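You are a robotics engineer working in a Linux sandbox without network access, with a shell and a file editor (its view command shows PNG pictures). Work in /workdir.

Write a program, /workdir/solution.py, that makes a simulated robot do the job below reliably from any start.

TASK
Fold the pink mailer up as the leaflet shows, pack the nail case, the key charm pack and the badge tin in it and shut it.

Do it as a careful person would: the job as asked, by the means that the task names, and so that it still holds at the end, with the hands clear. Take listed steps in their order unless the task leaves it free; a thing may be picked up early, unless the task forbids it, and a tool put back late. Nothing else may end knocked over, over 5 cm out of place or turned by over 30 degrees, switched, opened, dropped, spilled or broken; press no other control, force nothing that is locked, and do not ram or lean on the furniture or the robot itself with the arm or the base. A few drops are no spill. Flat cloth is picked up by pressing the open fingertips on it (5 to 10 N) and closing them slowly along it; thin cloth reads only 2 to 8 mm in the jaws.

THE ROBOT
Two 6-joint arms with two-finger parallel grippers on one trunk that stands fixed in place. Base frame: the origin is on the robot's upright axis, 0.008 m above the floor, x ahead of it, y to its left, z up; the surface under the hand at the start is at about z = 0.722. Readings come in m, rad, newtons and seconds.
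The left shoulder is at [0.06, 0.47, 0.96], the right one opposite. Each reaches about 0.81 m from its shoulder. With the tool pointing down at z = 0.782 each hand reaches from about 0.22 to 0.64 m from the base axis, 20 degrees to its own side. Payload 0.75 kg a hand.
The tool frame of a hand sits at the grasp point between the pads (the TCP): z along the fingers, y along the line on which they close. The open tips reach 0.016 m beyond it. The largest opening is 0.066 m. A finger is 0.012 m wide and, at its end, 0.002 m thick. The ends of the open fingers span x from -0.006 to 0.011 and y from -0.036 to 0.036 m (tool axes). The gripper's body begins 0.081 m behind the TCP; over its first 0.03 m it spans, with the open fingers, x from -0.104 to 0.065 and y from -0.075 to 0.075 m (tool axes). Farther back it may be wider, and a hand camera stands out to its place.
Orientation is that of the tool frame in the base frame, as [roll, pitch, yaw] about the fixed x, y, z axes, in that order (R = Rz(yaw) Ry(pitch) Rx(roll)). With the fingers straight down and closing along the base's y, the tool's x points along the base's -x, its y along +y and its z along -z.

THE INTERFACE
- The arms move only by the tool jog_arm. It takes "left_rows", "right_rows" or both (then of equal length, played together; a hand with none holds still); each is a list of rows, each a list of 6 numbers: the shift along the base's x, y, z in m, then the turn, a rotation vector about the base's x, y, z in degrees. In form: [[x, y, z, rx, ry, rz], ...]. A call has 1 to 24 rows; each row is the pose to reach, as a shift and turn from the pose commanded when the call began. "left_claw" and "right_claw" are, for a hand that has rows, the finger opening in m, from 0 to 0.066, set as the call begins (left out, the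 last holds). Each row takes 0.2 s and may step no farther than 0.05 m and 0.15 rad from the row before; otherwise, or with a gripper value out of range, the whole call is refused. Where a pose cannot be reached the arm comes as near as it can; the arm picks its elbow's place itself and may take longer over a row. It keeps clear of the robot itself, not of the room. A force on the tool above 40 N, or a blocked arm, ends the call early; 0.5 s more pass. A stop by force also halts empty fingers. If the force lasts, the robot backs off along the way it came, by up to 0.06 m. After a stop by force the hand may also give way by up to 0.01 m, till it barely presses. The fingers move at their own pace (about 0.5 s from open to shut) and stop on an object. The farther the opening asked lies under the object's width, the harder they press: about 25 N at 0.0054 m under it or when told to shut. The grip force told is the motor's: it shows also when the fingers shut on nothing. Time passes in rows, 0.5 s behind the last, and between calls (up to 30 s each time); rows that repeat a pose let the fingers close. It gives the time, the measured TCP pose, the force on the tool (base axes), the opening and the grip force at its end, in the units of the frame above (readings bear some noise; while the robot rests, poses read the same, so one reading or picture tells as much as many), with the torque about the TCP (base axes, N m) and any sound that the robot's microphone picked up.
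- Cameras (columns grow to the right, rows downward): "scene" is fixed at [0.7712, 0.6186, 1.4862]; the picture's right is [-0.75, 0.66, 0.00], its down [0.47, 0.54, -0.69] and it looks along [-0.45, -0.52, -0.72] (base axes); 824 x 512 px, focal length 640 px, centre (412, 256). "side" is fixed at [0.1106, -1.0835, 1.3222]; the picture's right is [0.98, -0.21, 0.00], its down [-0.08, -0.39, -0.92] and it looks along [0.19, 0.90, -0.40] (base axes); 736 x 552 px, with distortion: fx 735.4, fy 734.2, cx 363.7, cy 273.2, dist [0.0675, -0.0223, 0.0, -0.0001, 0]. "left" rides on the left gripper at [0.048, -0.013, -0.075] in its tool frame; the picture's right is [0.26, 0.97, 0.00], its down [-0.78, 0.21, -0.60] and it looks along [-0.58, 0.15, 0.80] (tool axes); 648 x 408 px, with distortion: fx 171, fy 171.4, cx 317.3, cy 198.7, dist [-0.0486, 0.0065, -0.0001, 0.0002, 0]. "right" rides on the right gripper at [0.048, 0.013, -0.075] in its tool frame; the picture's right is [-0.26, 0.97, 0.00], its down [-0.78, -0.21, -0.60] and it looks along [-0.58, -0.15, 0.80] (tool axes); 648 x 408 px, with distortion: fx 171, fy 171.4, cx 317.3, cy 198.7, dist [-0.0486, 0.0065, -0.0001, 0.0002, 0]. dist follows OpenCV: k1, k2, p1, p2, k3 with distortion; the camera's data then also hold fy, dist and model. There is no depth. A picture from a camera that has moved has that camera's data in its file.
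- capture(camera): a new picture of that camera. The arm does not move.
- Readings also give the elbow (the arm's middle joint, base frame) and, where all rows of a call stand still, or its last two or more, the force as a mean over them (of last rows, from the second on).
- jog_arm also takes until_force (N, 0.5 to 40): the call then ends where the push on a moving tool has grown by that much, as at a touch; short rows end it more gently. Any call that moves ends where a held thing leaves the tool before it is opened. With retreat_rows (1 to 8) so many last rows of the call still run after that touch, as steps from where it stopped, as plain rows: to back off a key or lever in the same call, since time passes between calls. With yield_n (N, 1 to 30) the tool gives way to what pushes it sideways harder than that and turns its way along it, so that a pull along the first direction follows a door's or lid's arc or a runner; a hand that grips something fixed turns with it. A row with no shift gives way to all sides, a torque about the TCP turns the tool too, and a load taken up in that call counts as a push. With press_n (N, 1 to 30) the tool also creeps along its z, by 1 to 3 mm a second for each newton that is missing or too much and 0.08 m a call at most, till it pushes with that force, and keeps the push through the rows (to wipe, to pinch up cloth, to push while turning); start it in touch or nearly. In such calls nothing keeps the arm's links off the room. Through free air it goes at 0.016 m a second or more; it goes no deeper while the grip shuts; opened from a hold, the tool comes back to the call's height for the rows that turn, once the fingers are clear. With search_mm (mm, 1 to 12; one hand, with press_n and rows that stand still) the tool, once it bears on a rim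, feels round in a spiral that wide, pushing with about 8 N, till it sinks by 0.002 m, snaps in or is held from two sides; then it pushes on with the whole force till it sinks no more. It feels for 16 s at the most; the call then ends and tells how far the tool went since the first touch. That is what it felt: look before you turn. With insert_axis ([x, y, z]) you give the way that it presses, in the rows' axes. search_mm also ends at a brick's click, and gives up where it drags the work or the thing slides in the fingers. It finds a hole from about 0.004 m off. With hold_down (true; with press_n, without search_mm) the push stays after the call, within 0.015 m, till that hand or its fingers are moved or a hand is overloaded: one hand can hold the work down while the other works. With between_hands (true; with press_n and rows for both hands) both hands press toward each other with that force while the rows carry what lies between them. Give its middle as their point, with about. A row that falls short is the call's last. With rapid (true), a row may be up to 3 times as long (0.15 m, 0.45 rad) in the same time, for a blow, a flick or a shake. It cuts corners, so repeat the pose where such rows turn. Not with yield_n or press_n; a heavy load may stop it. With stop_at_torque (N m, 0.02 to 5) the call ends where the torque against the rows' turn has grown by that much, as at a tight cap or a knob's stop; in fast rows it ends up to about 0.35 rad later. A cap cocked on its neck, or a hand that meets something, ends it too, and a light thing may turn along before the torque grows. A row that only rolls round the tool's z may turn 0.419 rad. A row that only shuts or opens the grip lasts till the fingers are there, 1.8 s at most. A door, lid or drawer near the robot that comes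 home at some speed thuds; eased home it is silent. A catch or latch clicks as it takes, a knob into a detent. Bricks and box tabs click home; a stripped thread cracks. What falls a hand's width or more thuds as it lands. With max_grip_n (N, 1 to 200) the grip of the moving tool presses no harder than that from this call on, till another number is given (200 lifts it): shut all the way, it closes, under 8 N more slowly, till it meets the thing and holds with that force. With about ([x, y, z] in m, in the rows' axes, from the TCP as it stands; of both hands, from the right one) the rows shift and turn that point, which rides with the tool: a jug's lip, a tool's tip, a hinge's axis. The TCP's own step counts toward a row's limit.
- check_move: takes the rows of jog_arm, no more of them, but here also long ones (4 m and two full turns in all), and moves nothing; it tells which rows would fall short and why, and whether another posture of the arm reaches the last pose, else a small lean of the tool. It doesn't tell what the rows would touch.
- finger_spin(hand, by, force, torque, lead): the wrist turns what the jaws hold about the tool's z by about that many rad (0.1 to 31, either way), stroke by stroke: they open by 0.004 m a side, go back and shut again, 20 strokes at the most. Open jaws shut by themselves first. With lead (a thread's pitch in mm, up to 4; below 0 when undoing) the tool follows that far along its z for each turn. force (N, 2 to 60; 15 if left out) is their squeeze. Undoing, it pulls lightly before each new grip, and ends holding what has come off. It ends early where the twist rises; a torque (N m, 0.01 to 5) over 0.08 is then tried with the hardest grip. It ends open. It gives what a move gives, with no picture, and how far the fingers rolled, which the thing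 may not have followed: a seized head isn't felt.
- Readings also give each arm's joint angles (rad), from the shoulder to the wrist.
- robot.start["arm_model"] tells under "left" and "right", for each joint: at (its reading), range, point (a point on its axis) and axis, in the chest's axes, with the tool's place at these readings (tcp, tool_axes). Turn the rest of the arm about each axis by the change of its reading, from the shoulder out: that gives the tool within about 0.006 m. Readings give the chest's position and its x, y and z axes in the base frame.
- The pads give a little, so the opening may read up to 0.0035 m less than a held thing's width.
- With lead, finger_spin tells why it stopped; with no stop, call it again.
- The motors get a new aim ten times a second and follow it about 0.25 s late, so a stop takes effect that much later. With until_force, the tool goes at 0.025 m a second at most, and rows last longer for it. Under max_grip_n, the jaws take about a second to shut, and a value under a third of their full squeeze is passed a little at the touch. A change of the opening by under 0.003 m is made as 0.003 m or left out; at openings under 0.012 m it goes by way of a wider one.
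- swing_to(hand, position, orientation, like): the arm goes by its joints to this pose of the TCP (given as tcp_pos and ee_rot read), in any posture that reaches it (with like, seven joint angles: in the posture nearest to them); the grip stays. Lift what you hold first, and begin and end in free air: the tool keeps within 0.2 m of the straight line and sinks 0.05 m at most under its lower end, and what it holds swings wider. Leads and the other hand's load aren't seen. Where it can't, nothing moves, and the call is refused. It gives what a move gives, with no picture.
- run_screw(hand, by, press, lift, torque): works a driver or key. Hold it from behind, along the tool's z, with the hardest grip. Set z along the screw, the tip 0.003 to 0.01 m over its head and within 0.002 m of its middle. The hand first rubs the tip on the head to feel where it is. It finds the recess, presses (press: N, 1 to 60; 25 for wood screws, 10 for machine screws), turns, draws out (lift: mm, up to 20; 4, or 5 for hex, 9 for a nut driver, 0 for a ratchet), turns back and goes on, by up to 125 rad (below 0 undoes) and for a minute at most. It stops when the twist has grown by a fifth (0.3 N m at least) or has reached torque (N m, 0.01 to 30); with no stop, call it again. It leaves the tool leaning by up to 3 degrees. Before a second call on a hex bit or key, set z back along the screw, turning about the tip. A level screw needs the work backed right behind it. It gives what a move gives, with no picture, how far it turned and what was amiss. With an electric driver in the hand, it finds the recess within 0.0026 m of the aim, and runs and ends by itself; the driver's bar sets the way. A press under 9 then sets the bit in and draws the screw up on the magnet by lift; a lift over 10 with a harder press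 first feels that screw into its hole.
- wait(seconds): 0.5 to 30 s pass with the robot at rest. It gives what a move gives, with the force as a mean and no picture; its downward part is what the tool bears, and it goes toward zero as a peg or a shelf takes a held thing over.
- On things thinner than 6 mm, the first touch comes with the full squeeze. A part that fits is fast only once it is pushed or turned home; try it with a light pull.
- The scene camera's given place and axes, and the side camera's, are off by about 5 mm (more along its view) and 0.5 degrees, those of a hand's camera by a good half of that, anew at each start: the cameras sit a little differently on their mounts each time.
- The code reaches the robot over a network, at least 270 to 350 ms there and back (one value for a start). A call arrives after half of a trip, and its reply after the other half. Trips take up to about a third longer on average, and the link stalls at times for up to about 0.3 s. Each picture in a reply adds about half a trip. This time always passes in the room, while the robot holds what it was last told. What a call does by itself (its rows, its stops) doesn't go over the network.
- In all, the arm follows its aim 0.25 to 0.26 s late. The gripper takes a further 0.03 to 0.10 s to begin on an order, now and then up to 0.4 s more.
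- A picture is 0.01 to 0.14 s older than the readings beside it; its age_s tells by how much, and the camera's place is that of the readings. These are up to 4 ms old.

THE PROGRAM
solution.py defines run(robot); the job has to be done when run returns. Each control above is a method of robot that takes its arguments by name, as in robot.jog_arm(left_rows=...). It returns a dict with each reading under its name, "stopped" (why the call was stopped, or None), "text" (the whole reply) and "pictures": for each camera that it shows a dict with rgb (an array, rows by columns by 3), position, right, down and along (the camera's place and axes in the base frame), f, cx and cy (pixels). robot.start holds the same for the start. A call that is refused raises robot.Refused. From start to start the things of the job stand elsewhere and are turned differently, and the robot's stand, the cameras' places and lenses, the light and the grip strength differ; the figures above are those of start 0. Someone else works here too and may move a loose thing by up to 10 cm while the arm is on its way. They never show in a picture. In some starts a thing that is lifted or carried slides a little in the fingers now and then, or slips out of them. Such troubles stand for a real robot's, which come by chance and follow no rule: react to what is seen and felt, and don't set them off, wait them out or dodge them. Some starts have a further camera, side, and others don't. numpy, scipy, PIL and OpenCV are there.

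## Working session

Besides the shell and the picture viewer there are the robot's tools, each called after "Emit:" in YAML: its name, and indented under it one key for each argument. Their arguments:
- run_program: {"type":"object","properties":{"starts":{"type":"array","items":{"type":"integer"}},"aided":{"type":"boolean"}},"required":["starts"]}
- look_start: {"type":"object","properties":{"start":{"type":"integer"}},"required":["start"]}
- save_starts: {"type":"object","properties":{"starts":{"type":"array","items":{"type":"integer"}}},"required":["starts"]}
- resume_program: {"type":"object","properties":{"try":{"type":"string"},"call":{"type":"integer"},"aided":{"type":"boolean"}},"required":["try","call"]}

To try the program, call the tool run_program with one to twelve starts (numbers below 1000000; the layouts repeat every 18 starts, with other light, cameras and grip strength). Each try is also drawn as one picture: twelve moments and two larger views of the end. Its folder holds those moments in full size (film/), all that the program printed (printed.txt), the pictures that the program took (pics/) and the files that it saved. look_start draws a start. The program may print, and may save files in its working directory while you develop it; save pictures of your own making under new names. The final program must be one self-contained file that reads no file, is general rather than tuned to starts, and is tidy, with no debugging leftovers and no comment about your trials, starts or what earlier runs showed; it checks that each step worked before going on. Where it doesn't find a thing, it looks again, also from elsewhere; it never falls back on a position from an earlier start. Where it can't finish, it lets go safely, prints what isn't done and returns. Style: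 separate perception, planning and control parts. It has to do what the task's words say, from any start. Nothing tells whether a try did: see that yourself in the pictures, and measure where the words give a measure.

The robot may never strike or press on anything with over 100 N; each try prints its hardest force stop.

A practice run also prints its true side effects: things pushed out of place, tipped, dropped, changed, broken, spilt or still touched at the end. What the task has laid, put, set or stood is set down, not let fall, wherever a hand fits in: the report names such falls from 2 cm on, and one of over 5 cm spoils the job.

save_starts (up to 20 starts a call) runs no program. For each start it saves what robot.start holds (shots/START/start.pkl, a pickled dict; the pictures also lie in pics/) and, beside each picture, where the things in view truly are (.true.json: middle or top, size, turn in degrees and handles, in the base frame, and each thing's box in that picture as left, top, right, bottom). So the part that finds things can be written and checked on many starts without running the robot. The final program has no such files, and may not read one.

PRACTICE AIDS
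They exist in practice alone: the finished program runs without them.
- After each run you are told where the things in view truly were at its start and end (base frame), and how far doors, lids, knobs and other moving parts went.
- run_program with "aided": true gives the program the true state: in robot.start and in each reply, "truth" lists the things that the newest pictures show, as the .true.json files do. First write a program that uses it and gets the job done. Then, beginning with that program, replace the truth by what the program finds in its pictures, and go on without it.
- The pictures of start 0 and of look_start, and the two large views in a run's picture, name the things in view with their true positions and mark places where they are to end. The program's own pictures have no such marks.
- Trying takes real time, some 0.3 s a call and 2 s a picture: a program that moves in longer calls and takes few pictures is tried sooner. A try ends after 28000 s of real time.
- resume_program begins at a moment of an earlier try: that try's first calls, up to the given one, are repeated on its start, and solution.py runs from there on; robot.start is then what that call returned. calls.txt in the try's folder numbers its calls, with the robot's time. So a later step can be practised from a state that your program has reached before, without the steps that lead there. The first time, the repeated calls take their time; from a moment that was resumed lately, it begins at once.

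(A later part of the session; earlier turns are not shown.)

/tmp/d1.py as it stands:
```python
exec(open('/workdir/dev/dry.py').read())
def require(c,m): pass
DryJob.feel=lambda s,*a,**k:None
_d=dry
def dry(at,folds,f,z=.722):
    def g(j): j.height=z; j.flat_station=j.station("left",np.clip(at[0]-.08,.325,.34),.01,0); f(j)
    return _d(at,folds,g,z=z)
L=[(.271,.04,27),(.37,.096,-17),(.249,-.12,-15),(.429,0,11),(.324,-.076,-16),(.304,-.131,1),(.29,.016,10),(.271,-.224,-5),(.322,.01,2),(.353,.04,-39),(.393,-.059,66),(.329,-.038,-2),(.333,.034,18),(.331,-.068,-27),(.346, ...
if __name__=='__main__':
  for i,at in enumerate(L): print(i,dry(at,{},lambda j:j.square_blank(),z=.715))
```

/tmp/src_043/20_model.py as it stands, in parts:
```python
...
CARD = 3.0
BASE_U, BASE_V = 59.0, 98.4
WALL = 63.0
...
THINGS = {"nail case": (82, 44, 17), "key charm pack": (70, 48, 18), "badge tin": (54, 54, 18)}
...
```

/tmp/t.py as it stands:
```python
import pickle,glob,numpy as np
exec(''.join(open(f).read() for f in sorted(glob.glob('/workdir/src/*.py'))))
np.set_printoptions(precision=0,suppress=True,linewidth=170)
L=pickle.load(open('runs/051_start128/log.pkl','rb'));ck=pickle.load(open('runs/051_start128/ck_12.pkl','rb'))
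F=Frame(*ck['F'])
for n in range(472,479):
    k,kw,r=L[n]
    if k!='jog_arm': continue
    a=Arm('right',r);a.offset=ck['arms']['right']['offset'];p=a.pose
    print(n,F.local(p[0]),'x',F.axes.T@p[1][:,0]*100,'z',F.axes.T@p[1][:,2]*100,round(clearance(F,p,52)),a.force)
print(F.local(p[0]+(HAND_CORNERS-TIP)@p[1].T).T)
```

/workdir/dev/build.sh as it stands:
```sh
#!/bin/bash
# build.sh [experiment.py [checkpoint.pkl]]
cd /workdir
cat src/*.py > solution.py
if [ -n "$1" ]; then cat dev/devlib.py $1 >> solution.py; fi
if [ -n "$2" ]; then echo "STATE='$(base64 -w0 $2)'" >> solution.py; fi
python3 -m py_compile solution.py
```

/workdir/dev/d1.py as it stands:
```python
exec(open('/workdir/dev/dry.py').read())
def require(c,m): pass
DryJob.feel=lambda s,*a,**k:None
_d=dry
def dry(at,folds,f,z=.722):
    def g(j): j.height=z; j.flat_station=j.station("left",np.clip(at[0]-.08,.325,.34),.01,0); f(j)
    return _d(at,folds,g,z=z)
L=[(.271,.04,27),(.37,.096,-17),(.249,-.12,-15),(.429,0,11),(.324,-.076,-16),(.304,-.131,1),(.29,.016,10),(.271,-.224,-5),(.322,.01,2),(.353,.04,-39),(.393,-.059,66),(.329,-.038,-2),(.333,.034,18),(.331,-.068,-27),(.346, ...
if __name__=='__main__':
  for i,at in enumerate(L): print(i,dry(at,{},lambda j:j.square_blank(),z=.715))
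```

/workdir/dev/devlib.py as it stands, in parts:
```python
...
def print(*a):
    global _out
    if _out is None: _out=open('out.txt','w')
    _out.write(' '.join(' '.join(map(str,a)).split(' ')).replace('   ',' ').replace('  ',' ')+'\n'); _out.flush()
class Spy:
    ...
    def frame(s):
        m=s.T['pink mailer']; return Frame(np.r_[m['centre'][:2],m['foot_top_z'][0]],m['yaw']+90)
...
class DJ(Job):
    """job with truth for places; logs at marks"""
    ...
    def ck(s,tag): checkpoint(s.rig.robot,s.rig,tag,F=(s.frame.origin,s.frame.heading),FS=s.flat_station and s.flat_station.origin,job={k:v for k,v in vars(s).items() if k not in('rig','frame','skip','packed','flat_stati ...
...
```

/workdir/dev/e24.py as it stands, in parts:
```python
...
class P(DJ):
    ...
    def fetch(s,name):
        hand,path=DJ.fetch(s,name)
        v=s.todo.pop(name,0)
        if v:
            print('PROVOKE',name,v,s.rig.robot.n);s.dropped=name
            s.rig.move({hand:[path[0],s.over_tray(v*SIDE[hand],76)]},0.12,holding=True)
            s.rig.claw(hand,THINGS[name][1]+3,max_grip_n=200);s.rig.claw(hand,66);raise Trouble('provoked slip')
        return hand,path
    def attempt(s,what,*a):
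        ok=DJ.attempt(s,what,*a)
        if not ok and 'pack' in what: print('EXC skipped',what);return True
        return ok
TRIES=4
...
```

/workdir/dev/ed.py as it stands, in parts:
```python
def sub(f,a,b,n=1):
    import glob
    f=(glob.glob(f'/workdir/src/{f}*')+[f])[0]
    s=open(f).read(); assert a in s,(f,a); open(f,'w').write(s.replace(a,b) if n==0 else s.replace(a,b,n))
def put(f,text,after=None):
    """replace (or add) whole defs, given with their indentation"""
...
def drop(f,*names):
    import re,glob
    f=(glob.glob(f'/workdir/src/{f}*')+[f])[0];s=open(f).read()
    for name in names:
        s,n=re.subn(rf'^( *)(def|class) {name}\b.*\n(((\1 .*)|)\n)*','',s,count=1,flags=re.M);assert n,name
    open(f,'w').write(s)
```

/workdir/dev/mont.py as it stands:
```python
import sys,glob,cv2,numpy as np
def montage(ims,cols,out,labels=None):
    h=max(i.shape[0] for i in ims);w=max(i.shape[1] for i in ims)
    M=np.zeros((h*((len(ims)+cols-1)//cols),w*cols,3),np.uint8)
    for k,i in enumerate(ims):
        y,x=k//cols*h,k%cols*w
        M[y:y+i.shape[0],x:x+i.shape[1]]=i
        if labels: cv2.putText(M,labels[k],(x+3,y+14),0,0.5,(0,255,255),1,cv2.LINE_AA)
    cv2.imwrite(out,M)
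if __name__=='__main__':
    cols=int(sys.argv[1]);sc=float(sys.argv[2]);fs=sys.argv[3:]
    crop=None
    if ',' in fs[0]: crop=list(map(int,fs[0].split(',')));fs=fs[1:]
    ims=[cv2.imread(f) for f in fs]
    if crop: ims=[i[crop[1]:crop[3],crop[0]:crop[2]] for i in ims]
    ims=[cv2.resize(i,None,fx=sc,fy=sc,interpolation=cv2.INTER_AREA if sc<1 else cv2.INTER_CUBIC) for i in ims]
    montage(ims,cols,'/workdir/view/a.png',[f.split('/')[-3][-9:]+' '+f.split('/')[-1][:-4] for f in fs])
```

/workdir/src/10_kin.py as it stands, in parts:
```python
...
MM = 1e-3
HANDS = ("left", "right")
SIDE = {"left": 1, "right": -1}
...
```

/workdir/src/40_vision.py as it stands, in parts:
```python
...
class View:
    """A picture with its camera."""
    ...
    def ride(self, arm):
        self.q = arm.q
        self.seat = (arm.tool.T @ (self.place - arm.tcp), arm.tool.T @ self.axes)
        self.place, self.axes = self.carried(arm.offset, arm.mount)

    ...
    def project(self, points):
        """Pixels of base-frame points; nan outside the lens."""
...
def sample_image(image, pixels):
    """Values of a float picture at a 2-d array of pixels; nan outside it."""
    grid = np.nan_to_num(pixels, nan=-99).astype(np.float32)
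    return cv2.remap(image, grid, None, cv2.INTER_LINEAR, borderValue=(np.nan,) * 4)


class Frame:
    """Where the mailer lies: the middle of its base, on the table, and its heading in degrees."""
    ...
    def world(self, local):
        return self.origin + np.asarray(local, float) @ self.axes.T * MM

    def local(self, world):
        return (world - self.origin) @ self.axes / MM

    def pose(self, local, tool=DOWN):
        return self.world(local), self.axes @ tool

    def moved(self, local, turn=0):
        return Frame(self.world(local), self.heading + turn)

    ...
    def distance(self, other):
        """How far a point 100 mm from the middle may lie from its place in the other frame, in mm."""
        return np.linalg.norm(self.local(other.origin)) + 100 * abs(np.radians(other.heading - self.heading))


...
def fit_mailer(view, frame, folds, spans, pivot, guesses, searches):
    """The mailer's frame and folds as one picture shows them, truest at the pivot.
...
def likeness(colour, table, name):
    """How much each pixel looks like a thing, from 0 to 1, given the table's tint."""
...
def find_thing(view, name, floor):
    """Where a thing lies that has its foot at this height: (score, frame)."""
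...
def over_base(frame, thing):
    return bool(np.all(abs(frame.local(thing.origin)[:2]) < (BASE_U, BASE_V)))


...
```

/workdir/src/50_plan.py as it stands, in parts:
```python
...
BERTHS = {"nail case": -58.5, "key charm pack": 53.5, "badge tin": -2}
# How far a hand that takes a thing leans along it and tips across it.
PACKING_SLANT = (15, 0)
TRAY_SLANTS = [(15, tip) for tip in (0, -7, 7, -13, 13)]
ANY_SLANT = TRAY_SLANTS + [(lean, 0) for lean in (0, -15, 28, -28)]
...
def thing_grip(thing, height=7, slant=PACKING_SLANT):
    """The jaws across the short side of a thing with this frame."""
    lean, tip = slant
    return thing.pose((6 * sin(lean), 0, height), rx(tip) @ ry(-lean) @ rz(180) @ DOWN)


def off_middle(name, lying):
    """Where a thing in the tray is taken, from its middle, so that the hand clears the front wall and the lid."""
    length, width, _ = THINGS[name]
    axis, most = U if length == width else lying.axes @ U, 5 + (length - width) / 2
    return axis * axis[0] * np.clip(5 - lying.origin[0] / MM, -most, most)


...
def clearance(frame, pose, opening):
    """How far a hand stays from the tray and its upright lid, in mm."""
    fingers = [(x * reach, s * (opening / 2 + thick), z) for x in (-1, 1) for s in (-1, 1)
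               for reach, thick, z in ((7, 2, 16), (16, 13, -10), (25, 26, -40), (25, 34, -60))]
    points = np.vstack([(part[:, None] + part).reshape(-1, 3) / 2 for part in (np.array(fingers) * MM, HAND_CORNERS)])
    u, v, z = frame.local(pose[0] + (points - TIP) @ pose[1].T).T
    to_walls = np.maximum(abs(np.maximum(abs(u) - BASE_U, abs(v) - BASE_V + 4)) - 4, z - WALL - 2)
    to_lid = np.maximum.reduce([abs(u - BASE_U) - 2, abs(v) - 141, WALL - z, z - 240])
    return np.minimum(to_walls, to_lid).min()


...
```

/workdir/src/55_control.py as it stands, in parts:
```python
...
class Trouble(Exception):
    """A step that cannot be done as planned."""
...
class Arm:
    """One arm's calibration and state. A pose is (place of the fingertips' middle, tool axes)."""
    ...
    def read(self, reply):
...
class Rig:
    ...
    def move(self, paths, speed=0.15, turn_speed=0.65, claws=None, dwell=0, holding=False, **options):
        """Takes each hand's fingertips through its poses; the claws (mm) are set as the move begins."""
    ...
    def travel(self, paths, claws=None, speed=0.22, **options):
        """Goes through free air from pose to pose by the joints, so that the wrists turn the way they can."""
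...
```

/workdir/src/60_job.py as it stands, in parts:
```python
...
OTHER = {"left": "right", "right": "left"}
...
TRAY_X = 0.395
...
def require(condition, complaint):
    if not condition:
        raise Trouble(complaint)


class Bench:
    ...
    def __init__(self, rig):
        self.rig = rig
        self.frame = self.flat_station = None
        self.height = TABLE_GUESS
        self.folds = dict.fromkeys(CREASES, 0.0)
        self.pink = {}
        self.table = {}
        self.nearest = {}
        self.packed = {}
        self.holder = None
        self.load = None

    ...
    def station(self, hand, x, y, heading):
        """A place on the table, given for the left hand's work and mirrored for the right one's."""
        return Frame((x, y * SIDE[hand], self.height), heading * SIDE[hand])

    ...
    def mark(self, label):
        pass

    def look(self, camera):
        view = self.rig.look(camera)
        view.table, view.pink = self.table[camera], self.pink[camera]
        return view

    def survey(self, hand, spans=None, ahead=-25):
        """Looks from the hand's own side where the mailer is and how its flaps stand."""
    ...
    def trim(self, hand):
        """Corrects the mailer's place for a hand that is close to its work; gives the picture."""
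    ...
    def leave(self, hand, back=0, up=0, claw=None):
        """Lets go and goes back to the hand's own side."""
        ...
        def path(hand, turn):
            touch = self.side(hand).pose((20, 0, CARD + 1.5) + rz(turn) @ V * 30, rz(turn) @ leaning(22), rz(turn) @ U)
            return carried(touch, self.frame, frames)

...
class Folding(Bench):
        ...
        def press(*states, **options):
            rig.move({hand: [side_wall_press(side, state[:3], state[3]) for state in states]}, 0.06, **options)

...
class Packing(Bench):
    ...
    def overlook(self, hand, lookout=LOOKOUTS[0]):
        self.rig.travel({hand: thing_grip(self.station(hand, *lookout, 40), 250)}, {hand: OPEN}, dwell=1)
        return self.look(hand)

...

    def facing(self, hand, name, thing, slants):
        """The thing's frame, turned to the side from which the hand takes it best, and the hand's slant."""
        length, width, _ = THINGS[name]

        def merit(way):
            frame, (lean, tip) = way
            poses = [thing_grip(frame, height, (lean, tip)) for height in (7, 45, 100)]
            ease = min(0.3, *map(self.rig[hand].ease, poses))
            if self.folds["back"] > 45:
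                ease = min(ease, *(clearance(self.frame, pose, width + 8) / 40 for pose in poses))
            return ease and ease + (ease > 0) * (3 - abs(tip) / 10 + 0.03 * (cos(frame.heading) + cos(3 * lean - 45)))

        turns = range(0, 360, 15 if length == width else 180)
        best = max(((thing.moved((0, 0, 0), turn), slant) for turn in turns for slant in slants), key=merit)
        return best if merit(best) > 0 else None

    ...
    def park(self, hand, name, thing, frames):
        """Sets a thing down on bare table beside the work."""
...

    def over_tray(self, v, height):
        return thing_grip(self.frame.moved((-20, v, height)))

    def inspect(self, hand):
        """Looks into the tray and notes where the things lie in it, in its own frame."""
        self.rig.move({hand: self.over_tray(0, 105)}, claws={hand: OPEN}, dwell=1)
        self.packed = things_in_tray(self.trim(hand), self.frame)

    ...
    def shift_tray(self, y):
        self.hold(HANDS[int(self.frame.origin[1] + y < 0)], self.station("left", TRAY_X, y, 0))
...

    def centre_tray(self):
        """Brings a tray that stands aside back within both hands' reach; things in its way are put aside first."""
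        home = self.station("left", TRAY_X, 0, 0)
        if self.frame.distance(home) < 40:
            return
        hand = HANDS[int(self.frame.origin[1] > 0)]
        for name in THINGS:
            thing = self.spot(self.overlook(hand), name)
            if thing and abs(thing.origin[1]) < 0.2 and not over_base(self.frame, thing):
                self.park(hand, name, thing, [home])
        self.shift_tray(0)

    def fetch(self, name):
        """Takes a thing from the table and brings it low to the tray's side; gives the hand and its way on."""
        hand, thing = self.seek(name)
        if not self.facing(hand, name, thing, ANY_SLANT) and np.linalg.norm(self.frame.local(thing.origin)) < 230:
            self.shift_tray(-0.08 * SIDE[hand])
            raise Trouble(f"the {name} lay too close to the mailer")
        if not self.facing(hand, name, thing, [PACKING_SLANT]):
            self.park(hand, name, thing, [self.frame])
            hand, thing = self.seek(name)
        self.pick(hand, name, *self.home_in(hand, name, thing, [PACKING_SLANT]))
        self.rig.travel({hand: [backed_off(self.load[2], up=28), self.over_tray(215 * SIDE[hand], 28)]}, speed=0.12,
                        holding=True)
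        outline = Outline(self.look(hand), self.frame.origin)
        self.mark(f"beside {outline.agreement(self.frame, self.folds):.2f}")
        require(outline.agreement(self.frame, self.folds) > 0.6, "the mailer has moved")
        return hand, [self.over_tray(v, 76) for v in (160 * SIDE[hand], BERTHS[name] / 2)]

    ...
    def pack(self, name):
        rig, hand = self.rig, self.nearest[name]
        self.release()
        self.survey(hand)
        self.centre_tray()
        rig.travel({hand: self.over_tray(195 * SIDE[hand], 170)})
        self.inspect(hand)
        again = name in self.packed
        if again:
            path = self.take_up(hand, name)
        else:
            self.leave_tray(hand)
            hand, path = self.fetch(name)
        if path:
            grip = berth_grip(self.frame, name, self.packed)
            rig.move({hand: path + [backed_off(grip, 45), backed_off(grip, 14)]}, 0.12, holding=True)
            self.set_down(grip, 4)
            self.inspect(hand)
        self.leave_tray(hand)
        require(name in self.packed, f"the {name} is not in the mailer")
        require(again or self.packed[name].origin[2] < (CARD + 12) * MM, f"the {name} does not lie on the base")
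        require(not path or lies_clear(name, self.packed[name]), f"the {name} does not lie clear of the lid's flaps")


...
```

```bash
cd /workdir && python3 - <<'E'
import sys,re; sys.path.insert(0,'dev')
from ed import sub,put,drop
put('40','''
def things_in_tray(view, frame, below):
    """name -> frame, within the tray's frame, of the things that lie in it: on its base, on each other or on a rim.

    below tells for each thing at which v others were packed before it.
    """
    def fit(name, raised):
        score, thing = find_thing(view, name, frame.origin[2] + (CARD + raised) * MM)
        if not thing:
            return 0, None
        v = frame.local(thing.origin)[1]
        if raised == WALL:
            return score * 0.6 * (score > 0.4 and abs(v) > 75), thing
        likely = np.interp(min((abs(v - other) for other in below[name]), default=99), (24, 42), (18, 0))
        return score * np.interp(abs(raised - likely), (0, 9, 18), (1, 0.93, 0.8)), thing

    found = {}
    for name in THINGS:
        score, thing = max((fit(name, raised) for raised in (0, 9, 18, WALL)), key=lambda one: one[0])
        if score > 0.16 and over_base(frame, thing):
            found[name] = Frame(frame.local(thing.origin) * MM, thing.heading - frame.heading)
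    return found
''')
sub('40','< (BASE_U, BASE_V)))','< (BASE_U, BASE_V + 4)))')
sub('50','''# How far a hand that takes''','''BERTHS_BEFORE = {name: list(BERTHS.values())[:number] for number, name in enumerate(BERTHS)}
# How far a hand that takes''')
sub('60','things_in_tray(self.trim(hand), self.frame)','things_in_tray(self.trim(hand), self.frame, BERTHS_BEFORE)')
put('50','''
def rake_stroke(frame, lying):
    """Where the fingertips come down on a thing that lies against a wall, and the shift that draws it off."""
    u, v, _ = lying.origin / MM
    inward = -np.sign(v)
    shift = np.array([np.clip(3 - u, -15, 15), inward * np.clip(abs(v) - 34, 0, 35), 0])
    return frame.moved((np.clip(u, -22, 8), np.clip(v + 8 * inward, -58, 58), 0)), frame.axes @ shift * MM

def crowds(frame, thing, slack=0):
    """Whether a thing lies on the table so near the tray that a hand on it might meet the lid."""
    return np.all(abs(frame.local(thing.origin)[:2]) < 235 + slack) and not over_base(frame, thing)
''',after='lies_clear')
s=open('src/60_job.py').read()
pin=re.search(r'^    def pin\b.*\n((     .*|)\n)*',s,re.M).group()
drop('60','pin')
put('60',pin,after='hold')
put('60','''
    def centre_tray(self):
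        """Brings a tray that stands aside back within both hands' reach; things in its way are put aside first."""
        home = self.station("left", TRAY_X, 0, 0)
        if self.frame.distance(home) < 40:
            return
        hand = HANDS[int(self.frame.origin[1] > 0)]
        views = self.survey(hand), self.overlook(hand), self.look("scene")
        for name in THINGS:
            thing = next(filter(None, (self.spot(view, name) for view in views)), None)
            if thing and abs(thing.origin[1]) < 0.25 and self.frame.local(thing.origin)[1] * SIDE[hand] > BASE_V:
                self.park(hand, name, thing, [home])
        self.shift_tray(0)
''')
put('60','''
    def rake(self, name):
        """Draws a thing that lies against a wall toward the tray's middle, with the fingertips on its top."""
        rig, hand = self.rig, HANDS[int(self.packed[name].origin[1] < 0)]
        self.raked[name] += 1
        self.pin(OTHER[hand])
        self.survey(hand)
        spot, shift = rake_stroke(self.frame, self.packed[name])
        rig.travel({hand: self.over_tray(195 * SIDE[hand], 170)}, {hand: 0})
        rig.move({hand: [thing_grip(spot, 95), thing_grip(spot, 55)]}, 0.08)
        with contextlib.suppress(Trouble):
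            rig.move({hand: thing_grip(spot, 14)}, 0.01, until_force=5)
        rig.press({hand: 5})
        place, tool = rig[hand].aimed
        rig.move({hand: (place + shift, tool)}, 0.02, dwell=2)
        self.mark("raked")
        self.leave(hand, back=70)
''',after='take_up')
sub('60','''        self.packed = {}
''','''        self.packed = {}
        self.raked = collections.Counter()
''')
sub('60','def facing(self, hand, name, thing, slants):','def facing(self, hand, name, thing, slants, margin=0):')
sub('60','ease = min(ease, *(clearance(self.frame, pose, width + 8) / 40 for pose in poses))','ease = min(ease, *((clearance(self.frame, pose, width + 8) - margin) / 40 for pose in poses))')
sub('60','if not self.facing(hand, name, thing, ANY_SLANT) and np.linalg.norm(self.frame.local(thing.origin)) < 230:','if crowds(self.frame, thing) and not self.facing(hand, name, thing, [PACKING_SLANT], 14):')
sub('50','def crowds(frame, thing, slack=0):','def crowds(frame, thing):')
sub('50','< 235 + slack)','< 235)')
sub('60','''    def over_tray(self, v, height):
        return thing_grip(self.frame.moved((-20, v, height)))''','''    def over_tray(self, v, height, u=-20):
        return thing_grip(self.frame.moved((u, v, height)))''')
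sub('60','[self.over_tray(v, 76) for v in (160 * SIDE[hand], BERTHS[name] / 2)]','[self.over_tray(160 * SIDE[hand], 76, -14), self.over_tray(BERTHS[name] / 2, 76, -4)]')
sub('60','''        require(name in self.packed, f"the {name} is not in the mailer")
''','''        if not path and self.raked[name] < 2:
            self.rake(name)
            raise Trouble(f"the {name} lay where the fingers do not fit round it")
        require(name in self.packed, f"the {name} is not in the mailer")
''')
sub('50','to_lid = np.maximum.reduce([abs(u - BASE_U) - 2,','to_lid = np.maximum.reduce([BASE_U - 2 - u, u - BASE_U - 30,')
E
cat > dev/tray.py <<'E'
import pickle,glob,sys,numpy as np
exec(''.join(open(f).read() for f in sorted(glob.glob('/workdir/src/*.py'))))
ok=0
for d in sorted(glob.glob(f'runs/{sys.argv[1]}_*')):
    L=pickle.load(open(d+'/log.pkl','rb'));ck=pickle.load(open(d+'/ck_12.pkl','rb'));T={}
    for n,(k,kw,r) in enumerate(L):
        if k in('jog_arm','swing_to'): last=r
        T.update({t['name']:t for t in r.get('truth',[])})
        if n<ck['n'] or k!='capture' or kw['camera'] not in HANDS: continue
        h=kw['camera'];a=Arm(h,last);a.offset,a.mount=ck['arms'][h]['offset'],ck['arms'][h]['mount']
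        m=T['pink mailer'];F=Frame(np.r_[m['centre'][:2],m['foot_top_z'][0]],m['yaw']+90)
        if np.linalg.norm(F.local(a.pose[0])-(-20,0,112))>22: continue
        v=View(r['pictures'][h],h);v.ride(a);v.table,v.pink=ck['job']['table'][h],ck['job']['pink'][h]
        G=Frame(np.r_[F.origin[:2],ck['job']['height']],F.heading);G=fit_mailer(v,G,ck['job']['folds'],{},a.pose[0],[G],((),(8,4))).frame
        got=things_in_tray(v,G,BERTHS_BEFORE)
        for name in THINGS:
            t=F.local(np.array(T[name]['centre']))-(0,0,9);inside=abs(t[1])<100 and abs(t[0])<59
            s=got[name].origin*1000 if name in got else None
            if (s is None and not inside) or (s is not None and np.abs(s-t).max()<5.5): ok+=1
            else: print(d[-3:],n,name[:4],np.int32(t),T[name].get('tilt'),s if s is None else np.int32(s))
print(ok)
E
time python3 dev/tray.py 051
```

```text
126 605 badg [ 2 -5 20] 86 [-9 -7  3]
128 559 key  [-19 -61  20] 0 [-17 -64  12]
128 594 key  [-19 -61  20] 0 [-17 -64  12]
128 623 key  [-22 -57  20] 0 [-19 -60  12]
128 623 badg [ 4 -9 20] 86 [5 1 3]
129 493 key  [-17 -49  20] 0 [-14 -49  12]
129 499 nail [  2 -57   3] 180 [ 20 -76   3]
129 499 key  [-17 -49  20] 0 [-13 -52  12]
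129 534 nail [  2 -57   3] 180 [ 19 -76   3]
129 534 key  [-17 -49  20] 0 [-13 -52  12]
129 534 badg [-25  94  67] 9 None
129 541 nail [  2 -57   3] 180 [ 20 -32   3]
129 541 key  [-17 -49  20] 0 [-15 -53  12]
129 541 badg [-25  94  67] 9 None
129 574 nail [  4 -59   3] 180 [ 22 -37   3]
129 574 key  [-14 -50  20] 0 [-10 -54  12]
129 574 badg [ 4 -7 21] 86 [8 3 3]
130 465 nail [-22 -89  66] 6 None
130 499 nail [-22 -89  66] 6 None
130 528 nail [-22 -89  66] 6 None
130 557 nail [-22 -89  66] 6 None
130 592 key  [-19 -29  20] 0 [-16 -27  12]
130 643 badg [-20  11  13] 155 [-20  11   3]
136 460 nail [-13 -66  38] 57 [-20 -82   3]
136 466 nail [-13 -66  38] 57 [-18 -82   3]
136 499 key  [-23 -86  67] 5 None
136 549 key  [-21 -87  67] 6 None
136 578 key  [-21 -87  67] 6 None
136 607 key  [-21 -87  67] 6 None
136 640 key  [-21 -86  67] 6 None
201
real	0m48.634s
user	0m48.370s
sys	0m0.663s
```

```bash
cd /workdir && python3 dev/mont.py 3 0.6 ./runs/051_start130/c465_right.png ./runs/051_start136/c499_right.png ./runs/051_start129/c534_left.png; sed -e "s/^        got=things_in_tray.*/        if (d[-3:],n) not in (('130',465),('136',499),('129',534),('129',493),('128',559),('130',592)): continue\n        for name in THINGS: print(d[-3:],n,name[:4],[(round(s,2),t and np.int32(G.local(t.origin)[:2]).tolist()) for s,t in (find_thing(v,name,G.origin[2]+(3+z)*MM) for z in (0,9,18,63))])\n        continue/" dev/tray.py > /tmp/t.py; python3 /tmp/t.py 051 | grep -v '(0, None), (0, None), (0, None)'
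```

```text
128 559 nail [(0.33, [-2, -58]), (0.32, [-5, -56]), (0.3, [-6, -53]), (0.21, [-17, -41])]
128 559 key  [(0.63, [-16, -68]), (0.77, [-17, -64]), (0.69, [-18, -60]), (0.42, [-12, -58])]
128 559 badg [(0.29, [-38, 314]), (0.26, [-37, 302]), (0.23, [-33, 290]), (0.15, [-29, 230])]
129 493 nail [(0.24, [1, -57]), (0.23, [18, -31]), (0.22, [15, -73]), (0.16, [4, -69])]
129 493 key  [(0.68, [-13, -50]), (0.81, [-14, -49]), (0.65, [-16, -48]), (0.42, [-11, -56])]
129 493 badg [(0.1, [8, -62]), (0.1, [8, -62]), (0.09, [10, -59]), (0, None)]
129 534 nail [(0.21, [19, -76]), (0.2, [19, -75]), (0.19, [16, -25]), (0.14, [4, -59])]
129 534 key  [(0.72, [-13, -55]), (0.75, [-13, -52]), (0.64, [-15, -49]), (0.45, [-9, -49])]
129 534 badg [(0.53, [-25, 120]), (0.53, [-23, 117]), (0.59, [-24, 124]), (0.53, [-24, 91])]
130 465 nail [(0.5, [-14, -129]), (0.49, [-16, -122]), (0.45, [-16, -116]), (0.4, [-22, -84])]
130 465 badg [(0.49, [79, 293]), (0.42, [77, 286]), (0.38, [72, 274]), (0.25, [67, 189])]
130 592 nail [(0.2, [-13, -37]), (0.18, [-15, -35]), (0.18, [-16, -32]), (0, None)]
130 592 key  [(0.75, [-15, -26]), (0.92, [-16, -27]), (0.79, [-15, -26]), (0.46, [-10, -40])]
130 592 badg [(0.49, [80, 298]), (0.43, [76, 286]), (0.38, [68, 264]), (0.25, [44, 194])]
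136 499 nail [(0.36, [-14, -57]), (0.33, [-14, -56]), (0.31, [-16, -55]), (0.22, [-4, -67])]
136 499 key  [(0.64, [-2, -120]), (0.71, [-3, -114]), (0.63, [-15, -119]), (0.58, [-20, -85])]
136 499 badg [(0.38, [-47, 344]), (0.33, [-47, 328]), (0.3, [-46, 313]), (0.19, [-41, 233])]
0
```

View /workdir/view/a.png

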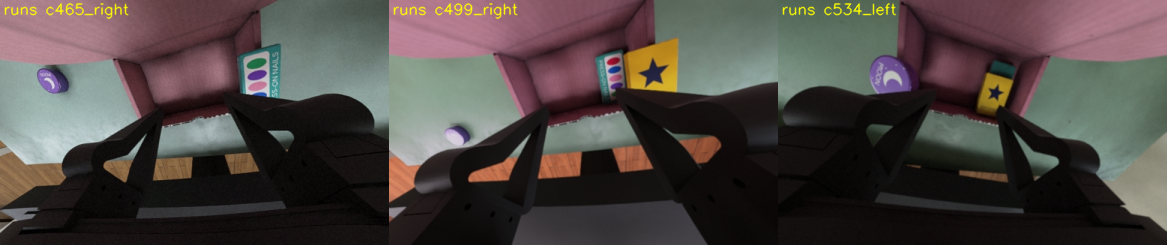

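```bash
cd /workdir && python3 - <<'E'
import sys,re; sys.path.insert(0,'dev')
from ed import sub,put,drop
put('40','''
def covers_rim(view, frame, name):
    """Whether a thing hides a stretch of a side wall's rim from a camera above the tray."""
    rims = [(u, s * (BASE_V - 4), WALL + CARD) for s in (1, -1) for u in range(-55, 56, 5)]
    colour = sample_image(view.smooth, view.project(frame.world(rims))[None])
    return np.sum(likeness(colour, view.table, name) > 0.6) >= 5
''',after='over_base')
put('40','''
def things_in_tray(view, frame, below):
    """name -> frame, within the tray's frame, of the things that lie in it: on its base, on each other or on a rim.

    below tells for each thing at which v others were packed before it.
    """
    def fit(name, raised):
        score, thing = find_thing(view, name, frame.origin[2] + (CARD + raised) * MM)
        apart = min((abs(frame.local(thing.origin)[1] - v) for v in below[name] if thing), default=99)
        likely = np.interp(apart, (24, 42), (18, 0))
        return score * np.interp(abs(raised - likely), (0, 9, 18), (1, 0.8, 0.7)), thing

    found = {}
    for name in THINGS:
        levels = [WALL] if covers_rim(view, frame, name) else [0, 9, 18]
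        score, thing = max((fit(name, raised) for raised in levels), key=lambda one: one[0])
        if score > 0.16 and over_base(frame, thing):
            found[name] = Frame(frame.local(thing.origin) * MM, thing.heading - frame.heading)
    return found
''')
sub('60','self.rig.move({hand: thing_grip(way[0], 90, way[1])}, claws','self.rig.move({hand: thing_grip(way[0], max(45, 93 - lying.origin[2] / MM), way[1])}, claws')
E
python3 dev/tray.py 051 | grep -v '^129.*nail'; python3 dev/tray.py 046;  python3 dev/tray.py 049 2>&1 | tail -3
```

```text
126 605 badg [ 2 -5 20] 86 [-9 -7  3]
128 623 key  [-22 -57  20] 0 [-19 -60  12]
128 623 badg [ 4 -9 20] 86 [5 1 3]
129 541 key  [-17 -49  20] 0 [-15 -53  12]
129 574 badg [ 4 -7 21] 86 [8 3 3]
130 465 nail [-22 -89  66] 6 None
130 499 nail [-22 -89  66] 6 None
130 528 nail [-22 -89  66] 6 None
130 557 nail [-22 -89  66] 6 None
130 592 key  [-19 -29  20] 0 [-16 -27  12]
130 643 badg [-20  11  13] 155 [-20  11   3]
136 460 nail [-13 -66  38] 57 [-20 -82   3]
136 466 nail [-13 -66  38] 57 [-18 -82   3]
214
108
    L=pickle.load(open(d+'/log.pkl','rb'));ck=pickle.load(open(d+'/ck_12.pkl','rb'));T={}
                                                          ~~~~^^^^^^^^^^^^^^^^^^^^^
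FileNotFoundError: [Errno 2] No such file or directory: 'runs/049_start101/ck_12.pkl'
```

```bash
cd /workdir && python3 - <<'E'
import sys,re; sys.path.insert(0,'dev')
from ed import sub
sub('40','for u in range(-55, 56, 5)]','for u in range(-55, 56)]')
sub('40','> 0.6) >= 5','> 0.6) >= 3')
s=open('dev/tray.py').read().replace("    L=pickle","    if not glob.glob(d+'/ck_12.pkl'): continue\n    L=pickle");open('dev/tray.py','w').write(s)
E
python3 dev/tray.py 051 | grep -v '^129.*nail' | tail -6; for r in 044 046 047 049; do python3 dev/tray.py $r 2>&1 | tail -5; done
cat > /tmp/t.py <<'E'
__name__='x'
exec(open('/tmp/d1.py').read())
f={'back':90,'left top':82,'right top':82}
for z in (.712,.742):
  for at in ((.395,.005,3),(.38,-.02,-5),(.41,.02,6)):
    for p in ((-15,-62,21),(-25,60,3),(20,-70,3)):
        def g(j): j.packed={'a':Frame(np.array(p)*MM,0)};j.rake('a')
        r=dry(at,f,g,z)
        if 'bad' in r or 'reach' in r: print(z,at,p,r)
print(r)
def g(j):
    for n,ps in (('nail case',((-22,-86,66),(-8,-60,3),(-8,-50,3),(0,-36,3))),('key charm pack',((-10,-86,66),(-5,-60,21),(-5,-50,21),(0,-36,21))),('badge tin',((-10,92,66),(-5,60,21),(-5,47,21),(-16,47,3),(0,36,21)))):
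        print(n,[(lambda w: w and (round(w[0].heading),w[1]))(j.facing('left' if p[1]>0 else 'right',n,j.frame.moved(np.array(p)+off_middle(n,Frame(np.array(p)*MM,0))),TRAY_SLANTS)) for p in ps])
    print([round(clearance(j.frame,j.over_tray(v,76,u),50)) for v,u in ((160,-14),(130,-12),(30,-4))])
dry((.395,.005,3),f,g,.728)
E
python3 /tmp/t.py 2>&1 | tail -12
```

```text
130 592 key  [-19 -29  20] 0 [-16 -27  12]
130 643 badg [-20  11  13] 155 [-20  11   3]
136 460 nail [-13 -66  38] 57 None
136 466 nail [-13 -66  38] 57 None
136 640 badg [-19  43   4] 180 [-20  27  65]
217
90
108
t60 599 badg [ 1 -4 20] 0 [ 2 -4 12]
t60 617 nail [-12 -19   3] 0 None
t60 627 nail [-11 -19   3] 0 None
t60 627 badg [ 1 -5 20] 0 [ 2 -4 12]
80
93
t41 l: sh<35 el>97 q4<103 wr 52..73 q6<52 r: sh<52 el>64 q4<14 wr 51..78 q6<138
nail case [(3, (15, 0)), None, (3, (15, -13)), (3, (15, 0))]
key charm pack [(3, (15, 0)), None, (3, (15, -7)), (3, (15, 0))]
badge tin [(3, (15, 0)), None, (33, (15, 0)), None, (18, (15, 0))]
[29, 15, 23]
```

```bash
cd /workdir && python3 - <<'E'
import sys,re; sys.path.insert(0,'dev')
from ed import sub
sub('40','''        levels = [WALL] if covers_rim(view, frame, name) else [0, 9, 18]
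        score, thing = max((fit(name, raised) for raised in levels), key=lambda one: one[0])
''','''        score, thing = fit(name, WALL) if covers_rim(view, frame, name) else (0, None)
        if score < 0.22 or abs(abs(frame.local(thing.origin)[1]) - 88) > 14:
            score, thing = max((fit(name, raised) for raised in (0, 9, 18)), key=lambda one: one[0])
''')
s=open('dev/e24.py').read()
s=re.sub(r'DROPS=.*','DROPS={27:(88,60,60),-17:(125,86,75),-15:(110,78,0),11:(70,40,92),-16:(92,125,40),1:(78,70,82),10:(60,0,128),66:(84,-15,68)}',s)
s=s.replace('s.over_tray(v*SIDE[hand],76)','s.over_tray(v*SIDE[hand],76,np.interp(v,(28,160),(-4,-14)))').replace('TRIES=4','TRIES=6')
s=s.replace("        if not ok and 'pack' in what: print('EXC skipped',what);return True\n","")
s=s.replace("    def attempt","    def rake(s,name):\n        s.dropped=name;DJ.rake(s,name)\n    def attempt")
open('dev/e24.py','w').write(s)
E
python3 dev/tray.py 051 | grep  '^13' | tail -6; dev/build.sh dev/e24.py
```

```text
130 592 key  [-19 -29  20] 0 [-16 -27  12]
130 643 badg [-20  11  13] 155 [-20  11   3]
136 460 nail [-13 -66  38] 57 [-20 -82   3]
136 466 nail [-13 -66  38] 57 [-18 -82   3]
```

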